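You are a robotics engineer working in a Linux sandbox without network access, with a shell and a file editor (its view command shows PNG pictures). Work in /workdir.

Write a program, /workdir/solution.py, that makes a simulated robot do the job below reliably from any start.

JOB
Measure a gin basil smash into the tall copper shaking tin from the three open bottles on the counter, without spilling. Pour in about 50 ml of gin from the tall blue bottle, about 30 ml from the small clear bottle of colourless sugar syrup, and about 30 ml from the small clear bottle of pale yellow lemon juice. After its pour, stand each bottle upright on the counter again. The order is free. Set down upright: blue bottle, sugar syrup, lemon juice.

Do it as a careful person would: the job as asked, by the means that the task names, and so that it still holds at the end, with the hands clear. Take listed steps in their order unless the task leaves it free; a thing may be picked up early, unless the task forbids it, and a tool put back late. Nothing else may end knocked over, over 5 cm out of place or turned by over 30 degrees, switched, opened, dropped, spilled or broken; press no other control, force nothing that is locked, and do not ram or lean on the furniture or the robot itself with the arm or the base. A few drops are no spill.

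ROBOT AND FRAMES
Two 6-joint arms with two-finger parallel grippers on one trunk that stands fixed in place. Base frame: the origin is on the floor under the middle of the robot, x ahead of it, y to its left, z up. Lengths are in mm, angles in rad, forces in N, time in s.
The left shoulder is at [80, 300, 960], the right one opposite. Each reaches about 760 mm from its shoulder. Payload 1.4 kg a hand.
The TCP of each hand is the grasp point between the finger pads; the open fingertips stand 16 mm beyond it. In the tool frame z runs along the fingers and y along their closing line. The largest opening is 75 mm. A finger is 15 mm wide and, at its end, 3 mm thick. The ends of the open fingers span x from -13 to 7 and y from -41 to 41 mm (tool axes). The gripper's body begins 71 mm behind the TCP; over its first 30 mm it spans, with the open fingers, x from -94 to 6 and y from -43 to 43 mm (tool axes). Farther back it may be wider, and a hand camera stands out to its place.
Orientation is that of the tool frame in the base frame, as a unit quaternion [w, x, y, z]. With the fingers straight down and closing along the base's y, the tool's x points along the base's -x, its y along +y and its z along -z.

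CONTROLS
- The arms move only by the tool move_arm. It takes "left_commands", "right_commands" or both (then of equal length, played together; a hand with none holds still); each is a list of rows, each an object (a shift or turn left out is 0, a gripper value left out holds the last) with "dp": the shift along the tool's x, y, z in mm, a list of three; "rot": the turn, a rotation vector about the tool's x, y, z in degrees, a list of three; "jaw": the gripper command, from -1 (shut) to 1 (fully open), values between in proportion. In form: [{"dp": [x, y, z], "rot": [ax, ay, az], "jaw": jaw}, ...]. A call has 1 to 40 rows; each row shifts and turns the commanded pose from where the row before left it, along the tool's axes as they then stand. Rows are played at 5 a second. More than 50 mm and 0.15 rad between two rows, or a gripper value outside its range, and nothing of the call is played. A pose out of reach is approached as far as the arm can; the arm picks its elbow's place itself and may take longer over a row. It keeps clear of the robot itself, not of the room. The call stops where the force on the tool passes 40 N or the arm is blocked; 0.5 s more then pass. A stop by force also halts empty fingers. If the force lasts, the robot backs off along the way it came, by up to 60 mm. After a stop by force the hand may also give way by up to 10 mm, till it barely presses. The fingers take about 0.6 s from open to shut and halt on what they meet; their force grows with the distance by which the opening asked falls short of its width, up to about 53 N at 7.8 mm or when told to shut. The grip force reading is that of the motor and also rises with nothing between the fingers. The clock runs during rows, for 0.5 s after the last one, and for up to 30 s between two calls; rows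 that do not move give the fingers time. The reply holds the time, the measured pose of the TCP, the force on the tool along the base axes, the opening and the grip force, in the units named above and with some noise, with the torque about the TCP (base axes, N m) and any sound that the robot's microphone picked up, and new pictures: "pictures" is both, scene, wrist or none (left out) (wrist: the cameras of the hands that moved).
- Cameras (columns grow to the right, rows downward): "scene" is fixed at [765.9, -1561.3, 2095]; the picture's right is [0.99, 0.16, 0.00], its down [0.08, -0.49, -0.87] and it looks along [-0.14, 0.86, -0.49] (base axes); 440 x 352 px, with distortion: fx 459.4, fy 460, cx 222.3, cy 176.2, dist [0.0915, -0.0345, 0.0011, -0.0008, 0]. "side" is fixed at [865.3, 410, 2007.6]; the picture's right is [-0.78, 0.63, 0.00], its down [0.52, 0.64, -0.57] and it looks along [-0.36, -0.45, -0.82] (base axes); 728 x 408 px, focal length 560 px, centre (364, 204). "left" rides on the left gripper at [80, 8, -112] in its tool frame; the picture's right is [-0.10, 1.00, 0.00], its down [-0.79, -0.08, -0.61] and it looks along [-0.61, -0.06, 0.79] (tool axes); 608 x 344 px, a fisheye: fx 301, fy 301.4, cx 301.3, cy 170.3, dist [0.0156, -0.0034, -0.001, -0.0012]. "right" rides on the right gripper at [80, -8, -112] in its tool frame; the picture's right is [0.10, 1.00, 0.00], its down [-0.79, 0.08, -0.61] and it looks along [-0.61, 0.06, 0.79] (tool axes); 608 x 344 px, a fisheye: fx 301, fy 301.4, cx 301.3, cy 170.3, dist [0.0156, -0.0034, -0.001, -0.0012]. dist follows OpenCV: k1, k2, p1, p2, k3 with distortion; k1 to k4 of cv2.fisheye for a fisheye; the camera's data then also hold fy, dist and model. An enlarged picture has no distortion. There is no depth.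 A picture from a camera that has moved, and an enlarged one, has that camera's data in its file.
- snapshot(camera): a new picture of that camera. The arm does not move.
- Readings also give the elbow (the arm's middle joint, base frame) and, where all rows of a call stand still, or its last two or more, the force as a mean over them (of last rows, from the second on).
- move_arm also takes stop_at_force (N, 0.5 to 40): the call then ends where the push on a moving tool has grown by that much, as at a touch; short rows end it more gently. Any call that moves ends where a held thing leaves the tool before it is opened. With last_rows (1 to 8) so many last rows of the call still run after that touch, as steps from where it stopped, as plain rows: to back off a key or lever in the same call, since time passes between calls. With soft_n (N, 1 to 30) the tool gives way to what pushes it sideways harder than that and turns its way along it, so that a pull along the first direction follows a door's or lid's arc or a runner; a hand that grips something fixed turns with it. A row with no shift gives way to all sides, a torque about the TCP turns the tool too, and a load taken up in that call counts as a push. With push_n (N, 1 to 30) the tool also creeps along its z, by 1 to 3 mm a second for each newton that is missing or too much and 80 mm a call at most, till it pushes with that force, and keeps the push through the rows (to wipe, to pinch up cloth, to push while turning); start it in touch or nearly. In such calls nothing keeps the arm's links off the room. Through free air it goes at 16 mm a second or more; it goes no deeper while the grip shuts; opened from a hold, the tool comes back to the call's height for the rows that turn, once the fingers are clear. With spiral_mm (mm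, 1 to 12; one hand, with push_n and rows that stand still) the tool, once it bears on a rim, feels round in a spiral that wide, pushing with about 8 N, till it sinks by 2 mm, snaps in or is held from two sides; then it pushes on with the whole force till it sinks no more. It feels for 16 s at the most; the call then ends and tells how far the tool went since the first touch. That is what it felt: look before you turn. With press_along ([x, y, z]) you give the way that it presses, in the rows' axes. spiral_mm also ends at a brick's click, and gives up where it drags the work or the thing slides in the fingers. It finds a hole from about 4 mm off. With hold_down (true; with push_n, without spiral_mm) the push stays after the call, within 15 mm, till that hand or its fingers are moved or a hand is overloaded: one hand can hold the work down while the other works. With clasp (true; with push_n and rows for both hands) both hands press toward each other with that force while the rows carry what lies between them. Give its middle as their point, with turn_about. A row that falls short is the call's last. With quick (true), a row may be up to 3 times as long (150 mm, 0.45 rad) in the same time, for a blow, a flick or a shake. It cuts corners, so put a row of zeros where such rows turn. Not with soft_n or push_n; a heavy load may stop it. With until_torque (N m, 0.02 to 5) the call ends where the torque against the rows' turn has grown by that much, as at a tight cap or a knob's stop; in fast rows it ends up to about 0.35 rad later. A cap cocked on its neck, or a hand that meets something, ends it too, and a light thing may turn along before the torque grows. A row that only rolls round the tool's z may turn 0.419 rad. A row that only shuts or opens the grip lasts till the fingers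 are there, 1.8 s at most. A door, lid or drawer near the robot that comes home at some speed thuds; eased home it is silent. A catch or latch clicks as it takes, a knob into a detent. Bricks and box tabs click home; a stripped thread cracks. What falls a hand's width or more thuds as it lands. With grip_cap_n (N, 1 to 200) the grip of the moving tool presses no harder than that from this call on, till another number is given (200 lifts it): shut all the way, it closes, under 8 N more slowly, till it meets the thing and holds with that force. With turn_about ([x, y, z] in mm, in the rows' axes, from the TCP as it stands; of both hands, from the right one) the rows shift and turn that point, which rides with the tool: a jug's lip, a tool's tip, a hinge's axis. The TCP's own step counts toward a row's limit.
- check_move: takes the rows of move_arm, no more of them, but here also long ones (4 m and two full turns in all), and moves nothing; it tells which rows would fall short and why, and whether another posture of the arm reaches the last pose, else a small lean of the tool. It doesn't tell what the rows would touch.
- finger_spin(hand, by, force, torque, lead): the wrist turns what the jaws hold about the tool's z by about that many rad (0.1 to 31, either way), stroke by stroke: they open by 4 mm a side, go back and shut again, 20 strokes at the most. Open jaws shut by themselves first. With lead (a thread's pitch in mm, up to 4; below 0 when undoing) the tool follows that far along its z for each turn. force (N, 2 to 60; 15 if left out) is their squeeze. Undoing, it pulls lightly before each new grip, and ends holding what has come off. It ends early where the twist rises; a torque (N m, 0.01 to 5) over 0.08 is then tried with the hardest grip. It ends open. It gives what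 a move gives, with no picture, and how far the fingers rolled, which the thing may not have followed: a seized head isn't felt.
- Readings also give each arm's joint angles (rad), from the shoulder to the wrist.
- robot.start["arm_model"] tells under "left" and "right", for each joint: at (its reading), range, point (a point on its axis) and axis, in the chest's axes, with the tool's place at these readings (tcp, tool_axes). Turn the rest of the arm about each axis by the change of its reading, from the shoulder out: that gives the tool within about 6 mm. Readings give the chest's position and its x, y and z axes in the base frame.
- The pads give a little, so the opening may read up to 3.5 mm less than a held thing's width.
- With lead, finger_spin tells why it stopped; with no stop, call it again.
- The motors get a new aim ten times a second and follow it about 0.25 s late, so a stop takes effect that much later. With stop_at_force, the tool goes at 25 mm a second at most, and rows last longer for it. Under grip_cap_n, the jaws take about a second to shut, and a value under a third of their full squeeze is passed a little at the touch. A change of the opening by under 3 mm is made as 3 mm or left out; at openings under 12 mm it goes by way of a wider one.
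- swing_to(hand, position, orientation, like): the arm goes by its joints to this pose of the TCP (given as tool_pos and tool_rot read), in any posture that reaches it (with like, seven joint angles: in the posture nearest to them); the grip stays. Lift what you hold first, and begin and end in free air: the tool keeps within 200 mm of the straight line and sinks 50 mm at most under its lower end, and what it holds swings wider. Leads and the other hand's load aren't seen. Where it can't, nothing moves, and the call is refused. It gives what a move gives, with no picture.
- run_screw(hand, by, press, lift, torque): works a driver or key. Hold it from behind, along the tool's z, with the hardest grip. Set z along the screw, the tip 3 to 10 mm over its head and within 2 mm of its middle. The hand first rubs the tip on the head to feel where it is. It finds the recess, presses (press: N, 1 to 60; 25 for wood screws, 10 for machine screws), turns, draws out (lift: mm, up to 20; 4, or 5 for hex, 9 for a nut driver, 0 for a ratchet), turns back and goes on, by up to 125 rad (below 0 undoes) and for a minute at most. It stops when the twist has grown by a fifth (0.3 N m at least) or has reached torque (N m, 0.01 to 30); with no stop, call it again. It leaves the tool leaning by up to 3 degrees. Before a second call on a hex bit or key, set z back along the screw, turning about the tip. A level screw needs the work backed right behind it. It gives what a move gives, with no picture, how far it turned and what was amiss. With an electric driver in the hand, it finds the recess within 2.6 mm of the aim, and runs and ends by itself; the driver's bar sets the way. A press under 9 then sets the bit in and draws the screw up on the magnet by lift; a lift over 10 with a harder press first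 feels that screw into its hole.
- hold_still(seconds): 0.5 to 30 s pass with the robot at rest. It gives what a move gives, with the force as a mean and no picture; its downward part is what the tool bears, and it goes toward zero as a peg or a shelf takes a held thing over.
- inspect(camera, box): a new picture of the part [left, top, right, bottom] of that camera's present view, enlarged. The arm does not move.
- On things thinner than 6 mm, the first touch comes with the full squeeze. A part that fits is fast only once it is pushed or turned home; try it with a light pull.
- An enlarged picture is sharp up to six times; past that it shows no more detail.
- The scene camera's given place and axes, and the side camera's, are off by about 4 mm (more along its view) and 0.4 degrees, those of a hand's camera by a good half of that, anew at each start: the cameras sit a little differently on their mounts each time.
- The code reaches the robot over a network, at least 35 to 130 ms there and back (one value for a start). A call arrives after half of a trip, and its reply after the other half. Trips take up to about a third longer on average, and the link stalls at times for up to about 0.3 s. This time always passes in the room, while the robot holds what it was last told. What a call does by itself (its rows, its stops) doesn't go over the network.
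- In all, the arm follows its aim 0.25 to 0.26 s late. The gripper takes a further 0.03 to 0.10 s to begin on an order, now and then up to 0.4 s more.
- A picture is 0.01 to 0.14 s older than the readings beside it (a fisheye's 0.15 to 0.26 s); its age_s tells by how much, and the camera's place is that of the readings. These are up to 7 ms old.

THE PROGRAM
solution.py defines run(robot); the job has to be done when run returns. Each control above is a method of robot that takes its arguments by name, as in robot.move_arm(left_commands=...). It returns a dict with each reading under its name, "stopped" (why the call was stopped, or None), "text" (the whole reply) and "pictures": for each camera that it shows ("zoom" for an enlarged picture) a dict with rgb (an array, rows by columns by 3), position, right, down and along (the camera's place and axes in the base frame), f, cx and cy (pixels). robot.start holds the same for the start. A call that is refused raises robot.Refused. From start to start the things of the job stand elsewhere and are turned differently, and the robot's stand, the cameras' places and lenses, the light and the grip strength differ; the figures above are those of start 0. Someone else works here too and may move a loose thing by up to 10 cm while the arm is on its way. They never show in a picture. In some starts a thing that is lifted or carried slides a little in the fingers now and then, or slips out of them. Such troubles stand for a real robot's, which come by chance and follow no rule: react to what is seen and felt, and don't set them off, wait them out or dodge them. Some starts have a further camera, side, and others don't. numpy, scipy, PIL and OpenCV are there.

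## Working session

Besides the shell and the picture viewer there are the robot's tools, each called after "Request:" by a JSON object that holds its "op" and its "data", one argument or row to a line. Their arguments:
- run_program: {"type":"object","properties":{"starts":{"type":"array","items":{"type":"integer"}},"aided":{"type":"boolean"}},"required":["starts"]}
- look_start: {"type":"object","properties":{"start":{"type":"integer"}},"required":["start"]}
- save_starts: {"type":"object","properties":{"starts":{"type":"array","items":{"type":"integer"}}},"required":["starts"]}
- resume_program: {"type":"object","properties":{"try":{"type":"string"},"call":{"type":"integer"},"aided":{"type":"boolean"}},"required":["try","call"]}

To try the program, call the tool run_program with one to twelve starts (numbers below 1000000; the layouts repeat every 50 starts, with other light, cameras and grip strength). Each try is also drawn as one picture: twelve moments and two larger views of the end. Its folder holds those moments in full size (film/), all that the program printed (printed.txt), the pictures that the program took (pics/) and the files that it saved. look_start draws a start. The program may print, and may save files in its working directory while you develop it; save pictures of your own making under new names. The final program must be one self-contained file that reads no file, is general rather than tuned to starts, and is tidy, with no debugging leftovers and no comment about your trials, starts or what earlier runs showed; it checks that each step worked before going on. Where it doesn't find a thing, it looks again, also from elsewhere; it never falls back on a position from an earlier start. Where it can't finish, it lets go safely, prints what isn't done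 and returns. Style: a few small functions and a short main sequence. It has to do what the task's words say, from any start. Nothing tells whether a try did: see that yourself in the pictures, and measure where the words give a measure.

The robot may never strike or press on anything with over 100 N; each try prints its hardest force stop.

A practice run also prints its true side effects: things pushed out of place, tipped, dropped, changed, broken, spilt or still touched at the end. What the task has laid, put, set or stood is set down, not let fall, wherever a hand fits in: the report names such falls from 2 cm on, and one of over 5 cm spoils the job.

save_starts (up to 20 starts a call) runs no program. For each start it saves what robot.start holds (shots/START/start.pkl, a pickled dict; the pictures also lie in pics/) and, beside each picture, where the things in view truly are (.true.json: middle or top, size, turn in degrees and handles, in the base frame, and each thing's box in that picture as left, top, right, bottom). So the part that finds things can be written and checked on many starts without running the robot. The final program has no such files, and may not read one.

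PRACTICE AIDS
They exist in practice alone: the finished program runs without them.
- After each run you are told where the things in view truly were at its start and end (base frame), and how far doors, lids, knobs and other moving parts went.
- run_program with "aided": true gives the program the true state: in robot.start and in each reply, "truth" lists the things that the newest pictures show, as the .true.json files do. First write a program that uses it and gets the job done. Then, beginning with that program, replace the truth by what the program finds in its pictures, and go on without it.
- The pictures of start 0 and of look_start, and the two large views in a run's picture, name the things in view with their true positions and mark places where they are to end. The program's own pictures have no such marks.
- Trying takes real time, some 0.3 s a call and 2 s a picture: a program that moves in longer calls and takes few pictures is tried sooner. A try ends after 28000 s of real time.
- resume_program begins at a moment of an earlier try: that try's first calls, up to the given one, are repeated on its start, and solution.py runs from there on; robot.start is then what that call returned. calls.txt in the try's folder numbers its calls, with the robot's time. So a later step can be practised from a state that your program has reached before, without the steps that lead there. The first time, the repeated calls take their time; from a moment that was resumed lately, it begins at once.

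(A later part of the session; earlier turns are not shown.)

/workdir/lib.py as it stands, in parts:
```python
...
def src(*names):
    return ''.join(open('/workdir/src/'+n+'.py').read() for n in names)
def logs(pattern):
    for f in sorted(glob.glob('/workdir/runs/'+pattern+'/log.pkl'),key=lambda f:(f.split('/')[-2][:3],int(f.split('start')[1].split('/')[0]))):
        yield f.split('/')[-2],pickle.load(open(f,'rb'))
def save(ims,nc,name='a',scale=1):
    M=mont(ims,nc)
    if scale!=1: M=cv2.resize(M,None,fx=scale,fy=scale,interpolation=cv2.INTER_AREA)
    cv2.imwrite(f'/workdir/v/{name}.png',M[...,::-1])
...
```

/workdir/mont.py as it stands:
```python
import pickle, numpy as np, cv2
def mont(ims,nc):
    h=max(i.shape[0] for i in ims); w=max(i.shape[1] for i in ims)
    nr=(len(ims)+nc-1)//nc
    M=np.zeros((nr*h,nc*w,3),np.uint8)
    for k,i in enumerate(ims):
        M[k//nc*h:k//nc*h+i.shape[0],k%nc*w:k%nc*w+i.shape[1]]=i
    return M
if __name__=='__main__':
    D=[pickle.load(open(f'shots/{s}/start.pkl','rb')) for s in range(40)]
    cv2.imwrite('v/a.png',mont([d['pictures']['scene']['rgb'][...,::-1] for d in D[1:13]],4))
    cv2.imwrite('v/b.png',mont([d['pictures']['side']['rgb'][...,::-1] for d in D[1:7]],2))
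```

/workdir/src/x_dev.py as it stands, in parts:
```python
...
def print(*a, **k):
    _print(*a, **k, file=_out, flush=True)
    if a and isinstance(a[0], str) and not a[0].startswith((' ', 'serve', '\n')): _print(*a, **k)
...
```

View /workdir/v/a.png

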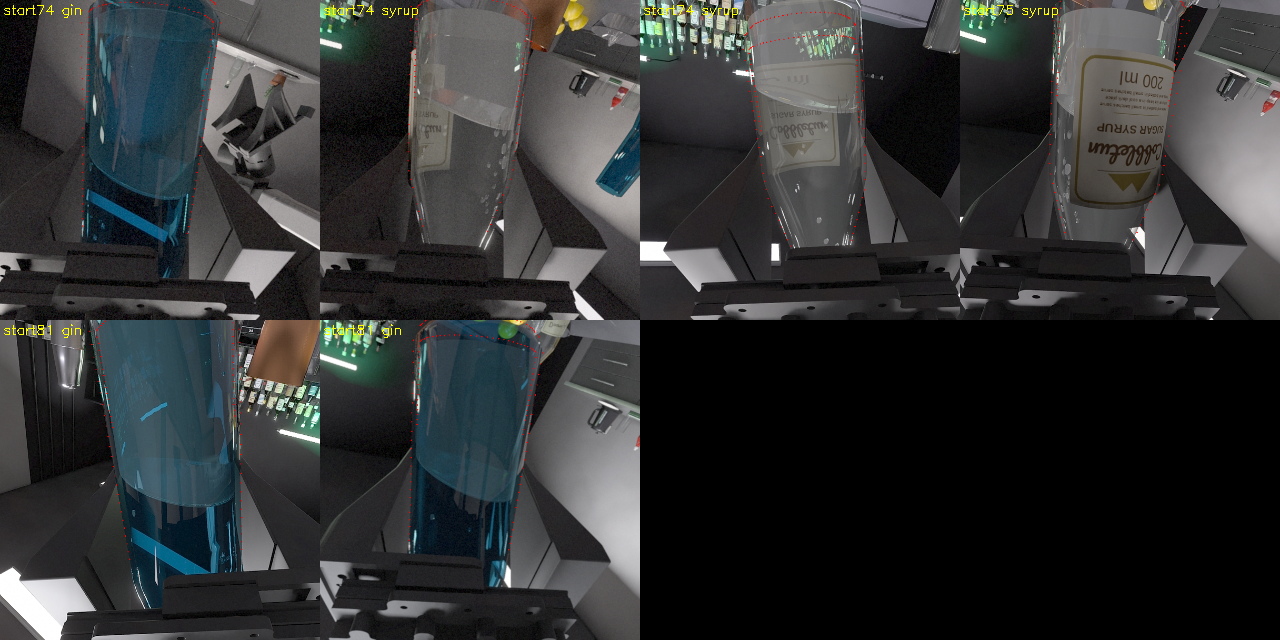

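Request:
{"op": "run_program", "data": {
  "starts": [124,86,87,88,89,101,102,103,104,105,106,107],
  "aided": true
}}

```text
start 124: the program ran to its end; ended at 1074 s after 442 calls; force stops 0; side effects: none; picture: runs/054_start124/film.png
truly, at the start (base frame, mm): gin bottle middle [483.0, 122.0, 1080.0], turned 143.0 degrees; copper tin middle [672.0, 4.0, 1028.0], turned 89.0 degrees; sugar syrup bottle middle [513.0, -137.0, 1038.0], turned 41.0 degrees; lemon juice bottle middle [553.0, 225.0, 1038.0], turned -116.0 degrees; spring strainer middle [500.0, -802.0, 950.0], turned -90.0 degrees; double rocks glass middle [700.0, -360.0, 1014.0], turned -90.0 degrees
truly, at the end (base frame, mm): gin bottle middle [465.0, -30.0, 1080.0], turned 150.0 degrees; copper tin middle [672.0, 4.0, 1028.0], turned 89.0 degrees; sugar syrup bottle middle [510.0, -136.0, 1038.0], turned 41.0 degrees; lemon juice bottle middle [549.0, 224.0, 1038.0], turned -166.0 degrees; double rocks glass middle [700.0, -360.0, 1014.0], turned -90.0 degrees; drip grate top [718.0, -435.0, 962.0], turned -90.0 degrees
gin: 51 of 50 ml poured 
syrup: 31 of 30 ml poured 
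lemon: 30 of 30 ml poured

start 86: the program ran to its end; ended at 1358 s after 527 calls; force stops 0; side effects: none; picture: runs/054_start86/film.png
truly, at the start (base frame, mm): gin bottle middle [416.0, 80.0, 1080.0], turned -16.0 degrees; copper tin middle [655.0, 18.0, 1028.0], turned 130.0 degrees; mixing counter top [740.0, -500.0, 940.0], turned -90.0 degrees; sugar syrup bottle middle [625.0, -129.0, 1038.0], turned 180.0 degrees; lemon juice bottle middle [715.0, 162.0, 1038.0], turned -146.0 degrees; lemon juicer middle [740.0, 380.0, 973.0], turned -90.0 degrees
truly, at the end (base frame, mm): gin bottle middle [414.0, 82.0, 1080.0], turned -20.0 degrees; copper tin middle [655.0, 18.0, 1028.0], turned 130.0 degrees; mixing counter top [740.0, -500.0, 940.0], turned -90.0 degrees; sugar syrup bottle middle [609.0, -120.0, 1038.0], turned 175.0 degrees; lemon juice bottle middle [523.0, 286.0, 1038.0], turned -179.0 degrees; double rocks glass middle [700.0, -410.0, 1014.0], turned -90.0 degrees
truly, parts that move: top counter drawer slides from 0 (shut) to 400 (open) mm: 0 at the start, 0 to 0 on the way, 0 at the end
gin: 49 of 50 ml poured 
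syrup: 31 of 30 ml poured 
lemon: 29 of 30 ml poured

start 87: the program ran to its end; ended at 1715 s after 719 calls; force stops 0; side effects: none; picture: runs/054_start87/film.png
truly, at the start (base frame, mm): gin bottle middle [487.0, 46.0, 1080.0], turned 14.0 degrees; copper tin middle [663.0, -20.0, 1028.0], turned -21.0 degrees; sugar syrup bottle middle [577.0, -230.0, 1038.0], turned -113.0 degrees; lemon juice bottle middle [499.0, 145.0, 1038.0], turned -87.0 degrees; lemon juicer middle [740.0, 380.0, 973.0], turned -90.0 degrees
truly, at the end (base frame, mm): gin bottle middle [439.0, -20.0, 1080.0], turned -20.0 degrees; copper tin middle [663.0, -20.0, 1028.0], turned -21.0 degrees; mixing counter top [740.0, -500.0, 940.0], turned -90.0 degrees; sugar syrup bottle middle [564.0, -220.0, 1038.0], turned -104.0 degrees; lemon juice bottle middle [489.0, 137.0, 1038.0], turned -178.0 degrees; double rocks glass middle [700.0, -410.0, 1014.0], turned -90.0 degrees
gin: 51 of 50 ml poured 
syrup: 32 of 30 ml poured 
lemon: 29 of 30 ml poured

start 88: the program ran to its end; ended at 1737 s after 802 calls; force stops 0; side effects: gin f8 tipped; lemon juice tipped; spilled 60 ml or g; something was spilt; picture: runs/054_start88/film.png
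truly, at the start (base frame, mm): gin bottle middle [409.0, -74.0, 1080.0], turned -111.0 degrees; copper tin middle [655.0, -52.0, 1028.0], turned -72.0 degrees; mixing counter top [740.0, -600.0, 940.0], turned -90.0 degrees; sugar syrup bottle middle [502.0, -306.0, 1038.0], turned -76.0 degrees; lemon juice bottle middle [554.0, 130.0, 1038.0], turned -121.0 degrees; lemon juicer middle [740.0, 280.0, 973.0], turned -90.0 degrees
truly, at the end (base frame, mm): gin bottle middle [462.0, -209.0, 970.0], turned 179.0 degrees; copper tin middle [655.0, -52.0, 1028.0], turned -72.0 degrees; mixing counter top [740.0, -600.0, 940.0], turned -90.0 degrees; sugar syrup bottle middle [502.0, -306.0, 1038.0], turned -76.0 degrees; lemon juice bottle middle [630.0, -171.0, 967.0], turned -96.0 degrees
truly, parts that move: top counter drawer slides from 0 (shut) to 400 (open) mm: 0 at the start, 0 to 0 on the way, 0 at the end
Trouble: the lemon is not standing where it was
Trouble: the gin was not found
Trouble: the gin was not found
Trouble: the gin was not found
Trouble: the gin was not found
Trouble: the gin was not found
Trouble: the gin was not found
Trouble: the gin was not found
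Trouble: the gin was not found
Trouble: the gin was not found
Trouble: the gin was not found
Trouble: the gin was not found
Trouble: the gin was not found
Trouble: the gin was not found
gin: 53 of 50 ml poured 
syrup: 0 of 30 ml poured - not done
lemon: 0 of 30 ml poured - not done

start 89: the program ran to its end; ended at 1436 s after 576 calls; force stops 0; side effects: none; picture: runs/054_start89/film.png
truly, at the start (base frame, mm): gin bottle middle [432.0, 64.0, 1080.0], turned -144.0 degrees; copper tin middle [677.0, 65.0, 1028.0], turned -67.0 degrees; mixing counter top [690.0, -450.0, 940.0], turned -90.0 degrees; sugar syrup bottle middle [529.0, -253.0, 1038.0], turned 25.0 degrees; lemon juice bottle middle [609.0, 317.0, 1038.0], turned 167.0 degrees; spring strainer middle [450.0, -802.0, 950.0], turned -90.0 degrees; lemon juicer middle [690.0, 430.0, 973.0], turned -90.0 degrees; double rocks glass middle [650.0, -360.0, 1014.0], turned -90.0 degrees; drip grate top [668.0, -435.0, 962.0], turned -90.0 degrees; shaker tin middle [675.0, -525.0, 1050.0], turned -90.0 degrees
truly, at the end (base frame, mm): gin bottle middle [425.0, 64.0, 1080.0], turned -159.0 degrees; copper tin middle [677.0, 65.0, 1028.0], turned -67.0 degrees; mixing counter top [690.0, -450.0, 940.0], turned -90.0 degrees; sugar syrup bottle middle [448.0, -238.0, 1038.0], turned 15.0 degrees; lemon juice bottle middle [605.0, 321.0, 1038.0], turned 160.0 degrees; double rocks glass middle [650.0, -360.0, 1014.0], turned -90.0 degrees; drip grate top [668.0, -435.0, 962.0], turned -90.0 degrees; shaker tin middle [675.0, -525.0, 1050.0], turned -90.0 degrees; small shaker tin middle [675.0, -525.0, 1183.0], turned -90.0 degrees; lemon juicer middle [690.0,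 430.0, 973.0], turned -90.0 degrees
gin: 51 of 50 ml poured 
syrup: 30 of 30 ml poured 
lemon: 30 of 30 ml poured

start 101: the program ran to its end; ended at 786 s after 308 calls; force stops 0; side effects: none; picture: runs/054_start101/film.png
truly, at the start (base frame, mm): gin bottle middle [465.0, -115.0, 1080.0], turned 143.0 degrees; copper tin middle [594.0, -28.0, 1028.0], turned -2.0 degrees; mixing counter top [690.0, -500.0, 940.0], turned -90.0 degrees; sugar syrup bottle middle [526.0, -280.0, 1038.0], turned 173.0 degrees; lemon juice bottle middle [575.0, 296.0, 1038.0], turned 105.0 degrees; lemon juicer middle [690.0, 380.0, 973.0], turned -90.0 degrees; double rocks glass middle [650.0, -410.0, 1014.0], turned -90.0 degrees; spring strainer middle [450.0, -852.0, 950.0], turned -90.0 degrees
truly, at the end (base frame, mm): gin bottle middle [459.0, -115.0, 1080.0], turned 148.0 degrees; copper tin middle [594.0, -28.0, 1028.0], turned -2.0 degrees; mixing counter top [690.0, -500.0, 940.0], turned -90.0 degrees; sugar syrup bottle middle [529.0, -276.0, 1038.0], turned 172.0 degrees; lemon juice bottle middle [570.0, 293.0, 1038.0], turned 107.0 degrees; double rocks glass middle [650.0, -410.0, 1014.0], turned -90.0 degrees; lemon juicer middle [690.0, 380.0, 973.0], turned -90.0 degrees; drip grate top [668.0, -485.0, 962.0], turned -90.0 degrees; shaker tin middle [675.0, -575.0, 1050.0], turned -90.0 degrees
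truly, parts that move: top counter drawer slides from 0 (shut) to 400 (open) mm: 0 at the start, 0 to 0 on the way, 0 at the end
gin: 52 of 50 ml poured 
syrup: 31 of 30 ml poured 
lemon: 28 of 30 ml poured

start 102: the program ran to its end; ended at 872 s after 354 calls; force stops 0; side effects: none; picture: runs/054_start102/film.png
truly, at the start (base frame, mm): gin bottle middle [478.0, -34.0, 1080.0], turned 3.0 degrees; copper tin middle [686.0, 64.0, 1028.0], turned -178.0 degrees; sugar syrup bottle middle [510.0, -162.0, 1038.0], turned 52.0 degrees; lemon juice bottle middle [546.0, 211.0, 1038.0], turned 58.0 degrees; lemon juicer middle [740.0, 380.0, 973.0], turned -90.0 degrees
truly, at the end (base frame, mm): gin bottle middle [446.0, -317.0, 1080.0], turned -44.0 degrees; copper tin middle [686.0, 64.0, 1028.0], turned -178.0 degrees; sugar syrup bottle middle [507.0, -161.0, 1038.0], turned 52.0 degrees; lemon juice bottle middle [543.0, 217.0, 1038.0], turned 0.0 degrees; double rocks glass middle [700.0, -410.0, 1014.0], turned -90.0 degrees
gin: 48 of 50 ml poured 
syrup: 30 of 30 ml poured 
lemon: 28 of 30 ml poured

start 103: the program ran to its end; ended at 1005 s after 394 calls; force stops 0; side effects: none; picture: runs/054_start103/film.png
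truly, at the start (base frame, mm): gin bottle middle [416.0, -59.0, 1080.0], turned 152.0 degrees; copper tin middle [579.0, 87.0, 1028.0], turned 3.0 degrees; mixing counter top [690.0, -500.0, 940.0], turned -90.0 degrees; sugar syrup bottle middle [590.0, -219.0, 1038.0], turned -103.0 degrees; lemon juice bottle middle [526.0, 282.0, 1038.0], turned -22.0 degrees; lemon juicer middle [690.0, 380.0, 973.0], turned -90.0 degrees; double rocks glass middle [650.0, -410.0, 1014.0], turned -90.0 degrees; spring strainer middle [450.0, -852.0, 950.0], turned -90.0 degrees; drip grate top [668.0, -485.0, 962.0], turned -90.0 degrees
truly, at the end (base frame, mm): gin bottle middle [439.0, -87.0, 1080.0], turned 144.0 degrees; copper tin middle [579.0, 87.0, 1028.0], turned 3.0 degrees; mixing counter top [690.0, -500.0, 940.0], turned -90.0 degrees; sugar syrup bottle middle [525.0, -309.0, 1038.0], turned -170.0 degrees; lemon juice bottle middle [521.0, 283.0, 1038.0], turned -23.0 degrees; double rocks glass middle [650.0, -410.0, 1014.0], turned -90.0 degrees; lemon juicer middle [690.0, 380.0, 973.0], turned -90.0 degrees; drip grate top [668.0, -485.0, 962.0], turned -90.0 degrees
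gin: 51 of 50 ml poured 
syrup: 30 of 30 ml poured 
lemon: 30 of 30 ml poured

start 104: the program ran to its end; ended at 856 s after 336 calls; force stops 0; side effects: none; picture: runs/054_start104/film.png
truly, at the start (base frame, mm): gin bottle middle [447.0, -38.0, 1080.0], turned -165.0 degrees; copper tin middle [592.0, 89.0, 1028.0], turned -60.0 degrees; sugar syrup bottle middle [679.0, -82.0, 1038.0], turned 139.0 degrees; lemon juice bottle middle [680.0, 205.0, 1038.0], turned -100.0 degrees; spring strainer middle [500.0, -802.0, 950.0], turned -90.0 degrees
truly, at the end (base frame, mm): gin bottle middle [444.0, -86.0, 1080.0], turned -174.0 degrees; copper tin middle [592.0, 89.0, 1028.0], turned -60.0 degrees; sugar syrup bottle middle [679.0, -84.0, 1038.0], turned 142.0 degrees; lemon juice bottle middle [513.0, 225.0, 1038.0], turned -150.0 degrees; double rocks glass middle [700.0, -360.0, 1014.0], turned -90.0 degrees
gin: 51 of 50 ml poured 
syrup: 28 of 30 ml poured 
lemon: 30 of 30 ml poured

start 105: the program ran to its end; ended at 851 s after 334 calls; force stops 0; side effects: none; picture: runs/054_start105/film.png
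truly, at the start (base frame, mm): gin bottle middle [477.0, 47.0, 1080.0], turned 168.0 degrees; copper tin middle [648.0, -35.0, 1028.0], turned -60.0 degrees; sugar syrup bottle middle [509.0, -143.0, 1038.0], turned -12.0 degrees; lemon juice bottle middle [639.0, 215.0, 1038.0], turned 144.0 degrees; lemon juicer middle [740.0, 380.0, 973.0], turned -90.0 degrees
truly, at the end (base frame, mm): gin bottle middle [434.0, 229.0, 1080.0], turned 178.0 degrees; copper tin middle [648.0, -35.0, 1028.0], turned -60.0 degrees; mixing counter top [740.0, -500.0, 940.0], turned -90.0 degrees; sugar syrup bottle middle [506.0, -142.0, 1038.0], turned -10.0 degrees; lemon juice bottle middle [644.0, 214.0, 1038.0], turned 141.0 degrees; double rocks glass middle [700.0, -410.0, 1014.0], turned -90.0 degrees
gin: 53 of 50 ml poured 
syrup: 28 of 30 ml poured 
lemon: 32 of 30 ml poured

start 106: the program ran to its end; ended at 1798 s after 799 calls; force stops 0; side effects: none; picture: runs/054_start106/film.png
truly, at the start (base frame, mm): gin bottle middle [417.0, 98.0, 1080.0], turned -75.0 degrees; copper tin middle [716.0, -72.0, 1028.0], turned -73.0 degrees; mixing counter top [740.0, -500.0, 940.0], turned -90.0 degrees; sugar syrup bottle middle [532.0, -237.0, 1038.0], turned 38.0 degrees; lemon juice bottle middle [689.0, 102.0, 1038.0], turned -124.0 degrees; lemon juicer middle [740.0, 380.0, 973.0], turned -90.0 degrees
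truly, at the end (base frame, mm): gin bottle middle [417.0, 94.0, 1080.0], turned -98.0 degrees; copper tin middle [717.0, -72.0, 1028.0], turned -72.0 degrees; mixing counter top [740.0, -500.0, 940.0], turned -90.0 degrees; sugar syrup bottle middle [536.0, -219.0, 1038.0], turned 31.0 degrees; lemon juice bottle middle [421.0, -100.0, 1038.0], turned -172.0 degrees; double rocks glass middle [700.0, -410.0, 1014.0], turned -90.0 degrees
Trouble: stopped (right hand): the held thing left the tool; the commanded pose is now the measured one
gin: 51 of 50 ml poured 
syrup: 29 of 30 ml poured 
lemon: 29 of 30 ml poured

start 107: the program ran to its end; ended at 1225 s after 491 calls; force stops 0; side effects: none; picture: runs/054_start107/film.png
truly, at the start (base frame, mm): gin bottle middle [479.0, 122.0, 1080.0], turned -92.0 degrees; copper tin middle [608.0, 32.0, 1028.0], turned 84.0 degrees; sugar syrup bottle middle [514.0, -119.0, 1038.0], turned 84.0 degrees; lemon juice bottle middle [657.0, 150.0, 1038.0], turned -2.0 degrees; spring strainer middle [500.0, -802.0, 950.0], turned -90.0 degrees
truly, at the end (base frame, mm): gin bottle middle [444.0, 61.0, 1080.0], turned -71.0 degrees; copper tin middle [608.0, 32.0, 1028.0], turned 84.0 degrees; sugar syrup bottle middle [512.0, -120.0, 1038.0], turned 89.0 degrees; lemon juice bottle middle [662.0, 148.0, 1038.0], turned 4.0 degrees; double rocks glass middle [700.0, -360.0, 1014.0], turned -90.0 degrees
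gin: 50 of 50 ml poured 
syrup: 32 of 30 ml poured 
lemon: 31 of 30 ml poured
```

```bash
cd /workdir; cut -c1-220 runs/054_start88/dev.txt | grep -v '^    gain\|^   tin\|^   aligned\|^  find' | head -130; ls runs/054_start88/film
```

```text
   sight left ['gin', 'tin', 'lemon', 'syrup'] 0.34 |x| 1.9
   sight left ['gin', 'tin', 'lemon', 'syrup'] 0.30 |x| 1.6
   sight right ['gin', 'tin', 'lemon', 'syrup'] 0.32 |x| 2.0
   sight right ['gin', 'tin', 'lemon', 'syrup'] 0.26 |x| 2.4
  errors {'gin': array([2.6, 1.3]), 'syrup': array([-1.2,  1.8]), 'lemon': array([-2.3,  1. ]), 'tin': array([-3.3, -0.5])} [-0.3 -0.3 -0.1 -0.3 -1.   0.4  0.3 -1.3  0.4 -1.5  0.9  0.3]
serve gin left 18 57 t 13.4 yaw -0.81
   sight left ['gin'] 0.49 |x| 1.7
  look gin left [ 1.6 -2.6] err [ 4.2 -1.3] [-0.  -0.3  0.2 -0.4 -0.7  0.8]
   sight left ['gin'] 0.54 |x| 1.5
  look gin left [1.  0.2] err [ 5.1 -1.1] [ 0.  -0.   0.1 -0.4 -0.7  0.9]
  off goal 1.4
  gap 61.3
  lifted gin True [-3.7  0.4 54.6] 61.3 [ 1.5 -0.1 -4.6] [992.0, 1274.0]
  lip [-12.  -10.5 220. ] 90.0 tin err [-3.8 -0.6]
  level 72.8 score 4.43/0.95 seen 1 [-5.2  0.3 55.1] [-0.7  1.6 -0. ] [4.8, -0.3]
  level 73.4 score 5.02/0.85 seen 1 [-6.   0.2 55.1] [-0.9  2.  -0. ] [4.6, -0.5]
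  level 71.6 score 4.14/0.83 seen 1 [-5.8  0.1 55.3] [-1.1  1.5  0. ] [5.3, -0.6]
  level 72.0 score 4.31/0.70 seen 1 [-5.9  0.1 56.2] [-0.5  1.9 -0. ] [4.0, -1.0]
  TIP gin vol 178.2 over 0.88 offset -0.20 got 3.6
  level 70.6 score 3.42/0.72 seen 1 [-5.3  0.1 55.9] [-0.3  2.4 -0. ] [4.6, 0.1]
  level 71.0 score 4.17/0.66 seen 1 [-5.7  0.5 56.1] [-0.2  2.2 -0. ] [4.9, -0.7]
  TIP gin vol 174.6 over 1.79 offset 0.21 got 2.8
  level 63.4 score 3.40/0.74 seen 1 [-5.5  0.2 59.9] [-0.1  2.1 -0. ] [4.4, -0.9]
  level 63.0 score 2.60/0.76 seen 1 [-5.4  0.3 62.8] [ 0.   1.6 -0. ] [4.7, -1.4]
  TIP gin vol 171.8 over 2.55 offset 1.02 got 21.1
  level 58.2 score 5.77/1.36 seen 1 [-5.5  0.1 68.1] [ 0.1  1.7 -0. ] [4.8, -0.7]
  level 58.2 score 5.47/1.23 seen 1 [-5.4  0.2 68. ] [ 0.2  2.3 -0. ] [4.4, -0.9]
  TIP gin vol 150.8 over 2.13 offset 1.08 got 13.9
 put gin [35.9 63.1] yaw -0.67
   sight left ['gin'] 0.55 |x| 0.7
  look gin left [-3.2 -1.7] err [ 6.8 -1.7] [ 0.1  0.   0.1 -0.4 -0.7  1. ]
serve gin left 18 57 t 294.0 yaw -0.68
   sight left ['gin'] 0.55 |x| 0.7
  look gin left [-0.8 -0.6] err [ 6.  -2.2] [ 0.1  0.   0.1 -0.4 -0.7  1. ]
   sight left ['gin'] 0.55 |x| 1.0
  look gin left [1.5 1.6] err [ 7.5 -0.6] [ 0.   0.   0.1 -0.4 -0.7  0.9]
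  off goal 1.8
  gap 60.0
  lifted gin True [-4.8  0.3 57.7] 60.0 [ 2.1 -1.2  0.1] [996.0, 1277.0]
  lip [-12.  -10.5 220. ] 90.0 tin err [-3.7 -0.6]
  level 57.8 score 4.82/1.14 seen 1 [-4.6  0.2 64.9] [0.2 1.7 0. ] [4.5, -0.1]
  level 58.2 score 6.03/1.01 seen 1 [-5.4 -0.  65.3] [0.1 2.4 0. ] [4.4, -1.1]
  level 57.6 score 7.06/1.14 seen 1 [-5.5  0.1 68.1] [0.2 2.5 0. ] [4.0, -0.9]
  level 57.8 score 5.97/1.16 seen 1 [-5.8  0.1 67.9] [0.2 2.6 0. ] [4.4, -1.1]
  TIP gin vol 136.3 over 1.05 offset 0.99 got 0.8
 put gin [0. 0.] yaw -0.68
   sight left ['gin'] 0.54 |x| 1.3
  look gin left [-4.4 -0.4] err [ 7.1 -1.1] [ 0.1  0.1  0.  -0.4 -0.7  1. ]
serve gin right 18 57 t 25.4 yaw 0.64
   sight right ['gin'] 0.54 |x| 1.5
  look gin right [-0.8  2.1] err [6.3 1. ] [ 0.2 -1.3  0.6 -1.6  0.7  0. ]
   sight right ['gin'] 0.50 |x| 1.5
  look gin right [ 0.5 -1.1] err [ 6.9 -0.1] [ 0.2 -1.1  0.6 -1.6  0.7 -0.1]
  off goal 1.3
  gap 61.9
  lifted gin True [-0.7 -0.6 51.6] 61.9 [1.7 0.9 0.9] [1000.0, 1284.0]
  lip [-12.2  10.3 220. ] -90.0 tin err [-3.6 -0.2]
  level 56.0 score 4.51/0.79 seen 1 [-0.2 -1.  51.7] [-0.1  4.2  0. ] [2.2, 7.3]
  level 57.2 score 4.64/0.94 seen 1 [-1.3 -1.5 52.1] [-0.1  4.4  0. ] [1.9, 7.5]
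  level 57.6 score 3.97/0.82 seen 1 [-0.8 -1.6 56.4] [-0.4  3.5  0. ] [0.9, 6.5]
  level 63.0 score 3.84/3.19 seen 1 [ 1.2 -1.7 62.9] [-0.7  3.4  0. ] [-5.1, 6.9]
  level 57.0 score 3.80/1.11 seen 1 [ 1.7 -1.9 68. ] [-0.3  3.   0. ] [1.3, 7.0]
  level 56.8 score 3.92/0.98 seen 1 [ 1.7 -1.9 67.9] [-0.3  2.8  0. ] [1.5, 7.3]
  TIP gin vol 134.7 over -0.20 offset -0.20 got 1.4
 put gin [0. 0.] yaw 0.64
   sight right ['gin'] 0.54 |x| 1.2
  look gin right [-2.1  0.4] err [7.8 0.4] [ 0.1 -1.1  0.5 -1.6  0.7 -0.2]
serve gin right 18 57 t 583.9 yaw 0.65
   sight right ['gin'] 0.53 |x| 1.0
  look gin right [-0.3  0.2] err [7.5 0.6] [ 0.1 -1.1  0.5 -1.6  0.7 -0.3]
   sight right ['gin'] 0.52 |x| 1.6
  look gin right [ 1.2 -1.9] err [ 8.7 -1.2] [ 0.2 -1.   0.4 -1.6  0.7 -0.3]
  off goal 3.1
  gap 60.1
  lifted gin True [-0.2 -1.4 56.5] 60.1 [3.2 1.5 3.1] [999.0, 1281.0]
  lip [-12.2  10.3 220. ] -90.0 tin err [-3.5  0.1]
  level 56.2 score 4.42/0.92 seen 1 [-1.2 -1.7 56.2] [ 0.1  1.6 -0. ] [1.3, 8.0]
  level 57.0 score 4.79/0.90 seen 1 [-2.1 -1.6 56.8] [ 0.3  2.  -0. ] [1.4, 7.4]
  level 57.2 score 5.21/0.86 seen 1 [-2.1 -1.5 57.2] [ 0.4  1.9 -0. ] [0.9, 6.8]
  level 57.0 score 6.10/0.90 seen 1 [-2.2 -2.  57. ] [ 0.3  2.  -0. ] [0.6, 6.2]
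  TIP gin vol 132.5 over -0.60 offset -0.51 got -1.4
  level 56.6 score 4.13/0.87 seen 1 [-2.1 -1.9 56.6] [ 0.2  2.  -0. ] [1.5, 6.7]
  level 57.0 score 4.64/0.82 seen 1 [-2.2 -1.9 56.5] [ 0.2  1.9 -0. ] [1.7, 7.2]
  TIP gin vol 133.8 over -0.19 offset -0.73 got 0.8
  level 56.8 score 5.57/0.84 seen 1 [-2.3 -1.7 56.7] [ 0.1  1.5 -0. ] [1.1, 7.3]
  level 59.6 score 3.95/3.26 seen 1 [-0.9 -1.2 59.9] [-0.4  2.5  0. ] [-2.5, 7.2]
  level 60.6 score 3.47/3.04 seen 1 [-0.9 -1.8 63.9] [-0.6  2.3  0. ] [-2.9, 6.5]
 put gin [0. 0.] yaw 0.12
   sight right ['gin'] 0.47 |x| 0.6
  look gin right [-0.  -1.4] err [10.7 -1.6] [ 0.2 -0.9  0.3 -1.5  0.7 -0.3]
serve gin right 18 57 t 801.8 yaw 1.17
   sight right ['gin'] 0.60 |x| 0.6
  look gin right [-4.7  2.3] err [6.  0.6] [ 0.2 -0.8  0.3 -1.5  0.8 -0.3]
   sight right ['gin'] 0.58 |x| 1.1
  look gin right [0.2 0.7] err [6.2 1.3] [ 0.2 -0.8  0.3 -1.5  0.8 -0.3]
  off goal 0.9
  gap 64.0
  lifted gin True [-0.  -1.7 53. ] 63.8 [1.7 2.3 0.4] [999.0, 1283.0]
  lip [-12.2  10.3 220. ] -90.0 tin err [-3.3 -0.1]
  level 56.6 score 5.32/0.71 seen 1 [-1.3 -1.5 52.9] [ 0.3  2.7 -0. ] [1.2, 6.2]
  level 57.2 score 4.05/0.72 seen 1 [-1.9 -1.5 52.9] [ 0.4  3.4 -0. ] [1.1, 6.7]
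  TIP gin vol 133.0 over -0.01 offset -0.52 got -0.3
  level 56.8 score 5.15/0.70 seen 1 [-1.8 -1.7 53.3] [0. 3. 0.] [1.1, 7.2]
  level 56.8 score 4.89/0.84 seen 1 [-2.  -1.8 53.4] [-0.1  3.1  0. ] [0.7, 6.8]
  TIP gin vol 133.3 over -0.31 offset -0.26 got 0.3
  level 57.0 score 4.15/0.94 seen 1 [ 0.8 -2.  56.2] [-0.3  3.6  0. ] [0.7, 6.5]
  level 57.0 score 5.19/0.90 seen 1 [ 0.8 -2.  56.3] [-0.4  3.8  0. ] [0.6, 5.8]
  TIP gin vol 133.0 over 0.06 offset -0.45 got -0.6
  level 57.2 score 5.19/0.82 seen 1 [ 0.6 -1.8 56.2] [-0.5  3.6  0. ] [0.4, 6.2]
  level 57.0 score 4.24/1.18 seen 1 [ 1.9 -1.8 62.4] [-0.5  3.9  0. ] [1.0, 6.1]
  TIP gin vol 133.6 over 0.34 offset -0.19 got -0.3
  level 46.8 score 4.37/0.89 seen 1 [ 4.9 -0.9 66.5] [-0.8  4.2  0. ] [9.4, 15.4]
  level 47.4 score 5.23/0.96 seen 1 [ 4.7 -1.  66.5] [-0.8  4.1  0. ] [9.5, 15.5]
  DOUBT gin 133.84738850178263 106.13571386373239
 put gin [0. 0.] yaw 0.65
   sight right ['gin'] 0.52 |x| 1.5
  look gin right [5.8 8.2] err [ 6.  -0.6] [ 0.2 -0.9  0.4 -1.5  0.8 -0.3]
serve gin right 18 57 t 1033.7 yaw 0.66
   sight right ['gin'] 0.55 |x| 1.3
  look gin right [1.7 2.1] err [7.7 1.5] [ 0.2 -0.9  0.4 -1.5  0.8 -0.3]
   sight right ['gin'] 0.52 |x| 1.2
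  look gin right [ 1.5 -2.1] err [ 9.2 -0.6] [ 0.2 -0.9  0.4 -1.5  0.8 -0.3]
  off goal 0.9
  gap 60.1
  lifted gin True [-1.4 -1.6 54.4] 60.1 [2.8 1.5 2.3] [1000.0, 1282.0]
  lip [-12.2  10.3 220. ] -90.0 tin err [-3.5 -0.1]
  level 56.2 score 5.39/0.83 seen 1 [-2.9 -1.7 54.7] [ 0.   1.2 -0. ] [0.8, 7.2]
  level 57.2 score 4.60/1.01 seen 1 [-3.7 -2.1 55. ] [ 0.   1.7 -0. ] [0.7, 6.2]
  TIP gin vol 133.8 over 0.62 offset 0.08 got 1.1
  level 57.2 score 4.42/0.88 seen 1 [-3.3 -1.6 55.5] [-0.4  2.   0. ] [0.5, 7.0]
00_0s.png
01_66s.png
02_110s.png
03_172s.png
04_250s.png
05_382s.png
06_543s.png
07_795s.png
08_1096s.png
09_1301s.png
10_1521s.png
11_1737s.png
```

View /workdir/runs/054_start88/film.png

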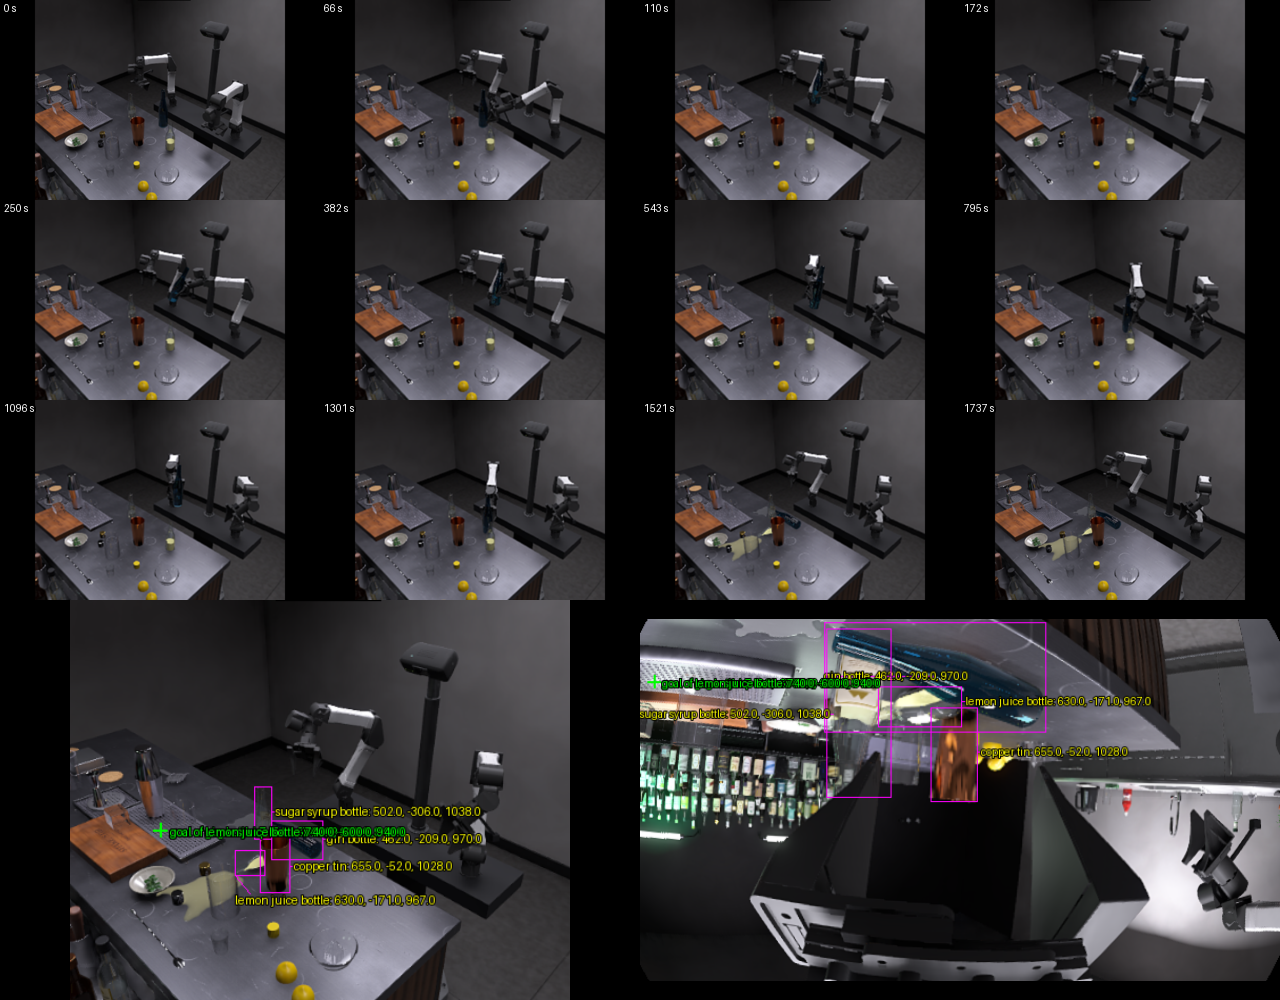

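```bash
cd /workdir; cut -c1-220 runs/054_start88/dev.txt | grep -v '^   tin\|^   aligned\|^  find' | awk '/t 1033.7/{f=1} f' | head -90; awk '$0~/ 1[34][0-9][0-9]\./' runs/054_start88/calls.txt | cut -c1-200 | head -80; head -3 runs/054_start88/calls.txt | cut -c1-300
```

```text
serve gin right 18 57 t 1033.7 yaw 0.66
   sight right ['gin'] 0.55 |x| 1.3
  look gin right [1.7 2.1] err [7.7 1.5] [ 0.2 -0.9  0.4 -1.5  0.8 -0.3]
   sight right ['gin'] 0.52 |x| 1.2
  look gin right [ 1.5 -2.1] err [ 9.2 -0.6] [ 0.2 -0.9  0.4 -1.5  0.8 -0.3]
  off goal 0.9
  gap 60.1
    gain 0.0 at 0    foot 0.58 3.4
  lifted gin True [-1.4 -1.6 54.4] 60.1 [2.8 1.5 2.3] [1000.0, 1282.0]
  lip [-12.2  10.3 220. ] -90.0 tin err [-3.5 -0.1]
    gain 0.0 at 0    foot 0.57 2.5    foot 0.70 5.2    gain 0.0 at 0    foot 0.58 2.8    foot 0.70 5.5
  level 56.2 score 5.39/0.83 seen 1 [-2.9 -1.7 54.7] [ 0.   1.2 -0. ] [0.8, 7.2]
    gain 0.0 at 0    foot 0.58 3.1    foot 0.69 5.0    gain 0.0 at 0    foot 0.58 3.0    foot 0.68 5.2
  level 57.2 score 4.60/1.01 seen 1 [-3.7 -2.1 55. ] [ 0.   1.7 -0. ] [0.7, 6.2]
  TIP gin vol 133.8 over 0.62 offset 0.08 got 1.1
    gain 0.0 at 0    foot 0.56 3.3    foot 0.69 5.6    gain 0.0 at 0    foot 0.56 3.2    foot 0.69 5.3
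  level 57.2 score 4.42/0.88 seen 1 [-3.3 -1.6 55.5] [-0.4  2.   0. ] [0.5, 7.0]
    gain 0.0 at 0    foot 0.57 2.9    foot 0.67 4.8    gain 0.0 at 0    foot 0.57 2.9    foot 0.66 4.6
  level 57.2 score 4.07/0.87 seen 1 [-3.  -1.8 55.6] [-0.5  2.3  0. ] [1.0, 6.7]
  TIP gin vol 132.7 over 0.19 offset 0.27 got -1.4
    gain 0.0 at 0    foot 0.49 2.8    foot 0.72 3.2    gain 0.0 at 0    foot 0.49 3.1    foot 0.72 3.3
  level 57.2 score 5.73/0.90 seen 1 [-3.  -2.1 65. ] [-0.5  1.6  0. ] [0.5, 6.4]
    gain 0.0 at 0    foot 0.50 3.5    foot 0.74 4.0    gain 0.0 at 0    foot 0.49 3.3    foot 0.73 4.0
  level 57.2 score 5.12/0.86 seen 1 [-3.2 -1.6 65.1] [-0.4  1.7  0. ] [0.7, 5.9]
  TIP gin vol 134.1 over 0.61 offset 0.06 got 0.0
    gain 0.0 at 0    foot 0.45 3.0    foot 0.68 2.3    gain 0.0 at 0    foot 0.46 3.4    foot 0.74 2.9
  level 56.6 score 4.69/0.97 seen 1 [-2.7 -2.1 64.8] [-0.5  2.   0. ] [0.1, 6.6]
    gain 0.0 at 0    foot 0.47 2.1    foot 0.73 3.8    gain 0.0 at 0    foot 0.48 2.9    foot 0.74 4.2
  level 56.8 score 5.74/1.03 seen 1 [-2.9 -1.6 64.9] [-0.6  2.   0. ] [0.9, 6.8]
  TIP gin vol 134.1 over 0.90 offset 0.35 got 1.4
    gain 0.0 at 0    foot 0.47 2.1    foot 0.66 2.3    gain 0.0 at 0    foot 0.49 3.0    foot 0.70 2.5
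  level 56.6 score 6.29/0.78 seen 1 [-2.7 -2.1 65.3] [-0.6  1.9  0. ] [0.3, 6.1]
    gain 0.0 at 0    foot 0.49 3.4    foot 0.69 3.9    gain 0.0 at 0    foot 0.49 3.6    foot 0.69 4.1
  level 56.8 score 5.41/0.99 seen 1 [-3.4 -1.8 65.2] [-0.5  1.8  0. ] [0.4, 5.9]
  TIP gin vol 132.7 over 1.01 offset 0.52 got 0.0
    gain 0.8 at 4    foot 0.44 3.0    foot 0.03 0.2    gain 0.7 at 6    foot 0.45 2.9    foot 0.02 0.1
  level 48.8 score 3.55/3.31 seen 1 [-1.  -0.9 64.5] [-1.   3.2  0. ] [1.2, 12.4]
    gain 0.0 at 0    foot 0.05 1.4    foot 0.06 2.2    gain 0.0 at 0    foot 0.05 1.4    foot 0.06 2.3
  level 54.0 score 5.72/1.06 seen 1 [-0.7 -0.8 70.1] [-1.1  2.   0. ] [1.5, 7.9]
    gain 0.0 at 0    foot 0.06 1.6    foot 0.07 2.4    gain 0.0 at 0    foot 0.05 1.6    foot 0.06 2.3
  level 54.0 score 3.96/1.16 seen 1 [-0.9 -1.3 70.2] [-1.1  2.   0. ] [1.5, 7.1]
  TIP gin vol 132.7 over 1.26 offset 0.77 got 7.5
 put gin [0. 0.] yaw 0.65
   sight right ['gin'] 0.54 |x| 1.1
  look gin right [0.5 3.7] err [6.6 1.1] [ 0.2 -0.9  0.4 -1.5  0.8 -0.3]
serve lemon right 19 56 t 1307.5 yaw 0.02
   sight right ['lemon'] 0.50 |x| 3.5
  look lemon right [13.  -0.7] err [10.8  0.7] [ 0.2 -0.4 -0.2 -1.1  0.7 -0.5]
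   sight right ['lemon'] 0.42 |x| 2.3
  look lemon right [-1.8 -2.5] err [ 9.  -1.8] [ 0.2 -0.1 -0.5 -1.1  0.6 -0.5]
  off goal 1.2
  gap 55.4
    gain 0.0 at 0    foot 0.01 4.1
  lifted lemon True [ 3.5 -1.2 51.8] 55.4 [  1.9   1.4 -14.2] [977.0, 1176.0]
  lip [  1.3 -15.9 257. ] 90.0 tin err [-3.2  0.8]
    gain 0.0 at 0    foot 0.00 6.2    foot -0.01 5.5    gain 0.0 at 0    foot 0.00 6.2    foot -0.00 5.6
  level 62.8 score 1.45/0.79 seen 1 [ 3.2 -0.9 51.5] [-0.1  0.8  0. ] [-2.2, -2.8]
    gain 0.0 at 0    foot 0.00 5.8    foot -0.01 5.6    gain 0.1 at 2    foot 0.01 5.7    foot -0.01 5.4
  level 62.2 score 1.78/0.83 seen 1 [ 4.2 -1.1 51.1] [-0.2  0.7  0. ] [-2.1, -1.7]
    gain 0.0 at 0    foot -0.02 5.4    foot 0.01 5.2    gain 4.1 at 10    foot -0.01 4.6    foot 0.00 4.0
  level 58.0 score 1.08/0.78 seen 1 [ 9.4 -2.1 55.1] [-0.1  1.3 -0. ] [-1.9, -2.1]
    gain 2.1 at 12    foot -0.03 4.8    foot 0.00 3.4    gain 1.8 at 10    foot -0.03 4.7    foot 0.00 3.4
  level 57.0 score 0.92/0.76 seen 1 [11.1 -2.1 54.6] [-0.   1.1 -0. ] [-2.3, -2.0]
 put lemon [-113.  -294.2] yaw -0.19
   sight right ['lemon'] 0.23 |x| 3.0
  look lemon right [0. 0.] err [-180.    5.] [ 0.2 -0.1 -0.5 -1.1  0.6 -0.5]
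Trouble: the lemon is not standing where it was
 cpu 610.673672604
Trouble: the gin was not found
 cpu 612.531823249
Trouble: the gin was not found
 cpu 614.254780622
Trouble: the gin was not found
 cpu 615.852902918
Trouble: the gin was not found
 cpu 617.659305335
Trouble: the gin was not found
 cpu 619.483353452
Trouble: the gin was not found
 cpu 621.194035475
Trouble: the gin was not found
 cpu 623.119682361
Trouble: the gin was not found
 cpu 624.722127695
Trouble: the gin was not found
 cpu 626.580049185
Trouble: the gin was not found
 cpu 628.440599017
Trouble: the gin was not found
 cpu 630.546707122
514 1301.2 s move_arm
515 1303.5 s move_arm
516 1305.1 s move_arm
517 1306.5 s move_arm
518 1307.5 s hold_still
519 1307.6 s inspect
520 1315.8 s move_arm
521 1316.9 s hold_still
522 1316.9 s inspect
523 1320.1 s move_arm
524 1321.0 s move_arm
525 1322.0 s move_arm
526 1323.0 s move_arm
527 1324.0 s hold_still
528 1324.1 s inspect
529 1327.8 s move_arm
530 1329.3 s move_arm
531 1330.2 s swing_to
532 1331.3 s hold_still
533 1331.3 s inspect
534 1342.2 s move_arm
535 1343.2 s swing_to
536 1345.7 s hold_still
537 1345.8 s inspect
538 1346.8 s swing_to
539 1349.3 s hold_still
540 1349.3 s inspect
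541 1357.3 s swing_to
542 1359.8 s hold_still
543 1359.9 s inspect
544 1360.9 s swing_to
545 1363.4 s hold_still
546 1363.5 s inspect
547 1370.5 s inspect
548 1372.1 s swing_to
549 1380.7 s move_arm
550 1381.6 s swing_to
551 1384.2 s hold_still
552 1384.2 s inspect
553 1385.2 s swing_to
554 1387.8 s hold_still
555 1387.8 s inspect
556 1394.7 s swing_to
557 1397.2 s hold_still
558 1397.3 s inspect
559 1398.3 s swing_to
560 1400.8 s hold_still
561 1400.9 s inspect
562 1416.8 s move_arm
563 1418.3 s move_arm
564 1419.9 s move_arm
565 1421.3 s move_arm
566 1422.3 s hold_still
567 1422.4 s inspect
568 1429.2 s move_arm
569 1431.0 s move_arm
570 1433.9 s move_arm
571 1435.0 s hold_still
572 1435.0 s snapshot
573 1437.7 s move_arm
574 1438.7 s hold_still
575 1438.8 s snapshot
576 1440.5 s move_arm
577 1442.3 s move_arm
578 1445.3 s move_arm
579 1446.4 s hold_still
580 1446.4 s snapshot
581 1449.2 s move_arm
582 1450.2 s hold_still
583 1450.3 s snapshot
584 1452.1 s move_arm
585 1452.1 s inspect
586 1452.2 s inspect
587 1455.6 s move_arm
588 1458.0 s move_arm
589 1459.0 s hold_still
590 1459.0 s snapshot
591 1461.7 s move_arm
592 1462.8 s hold_still
593 1462.8 s snapshot
1 0.8 s swing_to
2 1.5 s swing_to
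3 3.3 s move_arm
```

```bash
cd /workdir; cat > t58.py <<'E'
from lib import *
exec(src('a_geo','b_plan','d_cam','e_fit'))
n,L=next(logs('054_start88'))
k=max(i for i,e in enumerate(L) if e['tag']=='stand' and e['name']=='gin')
ims=[]
for e in L[k:k+12]:
    t=e.get('true') or {}
    print(e['tag'],e.get('name'),e.get('t'),{k:v['centre'] for k,v in t.items()},e.get('place'),e.get('found'))
    if e['tag']=='level': print('   ',[x.get('centre') for x in e['truths']],[ (x['tool']@e['grip'])[:3,3] for x in e['truths']])
    P=[e['pic']] if e['tag'] in('stand','near') else e['pictures'][:1] if e['tag']=='level' else []
    for p in P:
        im=(255*(p['rgb']/255.)**.6).astype(np.uint8); im=cv2.resize(im,(400,int(400*im.shape[0]/im.shape[1]))); ims.append(im[::-1,::-1].copy())
save(ims,4)
E
python t58.py; ls runs/054_start88/pics | tail -5; ls runs/054_start88
```

```text
stand gin None {'gin': [440.0, -1.0, 1080.0], 'tin': [655.0, -52.0, 1028.0], 'syrup': [502.0, -306.0, 1038.0], 'lemon': [554.0, 130.0, 1038.0]} [446.2  -3.6 940. ] [446.6   0.1 940. ]
stand lemon None {'gin': [440.0, -1.0, 1080.0], 'tin': [655.0, -52.0, 1028.0], 'syrup': [502.0, -306.0, 1038.0], 'lemon': [554.0, 130.0, 1038.0]} [551.8 131.4 940. ] [564.8 130.7 940. ]
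near lemon None {'gin': [440.0, -1.0, 1080.0], 'tin': [655.0, -52.0, 1028.0], 'syrup': [502.0, -306.0, 1038.0], 'lemon': [554.0, 130.0, 1038.0]} [564.8 130.7 940. ] [563.  128.2 940. ]
level lemon 1349.3 {} None None
    [[459.0, -231.0, 1249.0], [459.0, -231.0, 1250.0]] [array([ 482.1, -264. , 1156.2]), array([ 492.1, -210.5, 1156. ])]
level lemon 1363.4 {} None None
    [[458.0, -231.0, 1249.0], [458.0, -230.0, 1249.0]] [array([ 480.3, -264. , 1156.2]), array([ 490.8, -210.6, 1155.9])]
tip lemon None {'gin': [447.0, -214.0, 970.0], 'tin': [655.0, -52.0, 1028.0], 'syrup': [502.0, -306.0, 1038.0], 'lemon': [464.0, -232.0, 1254.0]} None None
level lemon 1387.8 {} None None
    [[457.0, -234.0, 1245.0], [457.0, -230.0, 1245.0]] [array([ 475.2, -264.4, 1150.9]), array([ 485.9, -206.9, 1151.2])]
level lemon 1400.8 {} None None
    [[456.0, -232.0, 1245.0], [457.0, -229.0, 1246.0]] [array([ 473. , -263.2, 1150.6]), array([ 485.4, -206.1, 1152.2])]
stand lemon None {'gin': [462.0, -209.0, 970.0], 'tin': [655.0, -52.0, 1028.0], 'syrup': [502.0, -306.0, 1038.0], 'lemon': [630.0, -171.0, 967.0]} [ 450. -166.  940.] [ 450. -166.  940.]
survey None None {'gin': [462.0, -209.0, 970.0], 'tin': [655.0, -52.0, 1028.0], 'syrup': [502.0, -306.0, 1038.0], 'lemon': [630.0, -171.0, 967.0]} None None
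survey None None {'gin': [462.0, -209.0, 970.0], 'tin': [655.0, -52.0, 1028.0], 'syrup': [502.0, -306.0, 1038.0], 'lemon': [630.0, -171.0, 967.0]} None None
survey None None {'gin': [462.0, -209.0, 970.0], 'tin': [655.0, -52.0, 1028.0], 'syrup': [502.0, -306.0, 1038.0], 'lemon': [630.0, -171.0, 967.0]} None None
855_right.png
857_zoom.json
857_zoom.png
858_zoom.json
858_zoom.png
calls.txt
dev.txt
film
film.png
log.pkl
pics
printed.txt
solution.py
```

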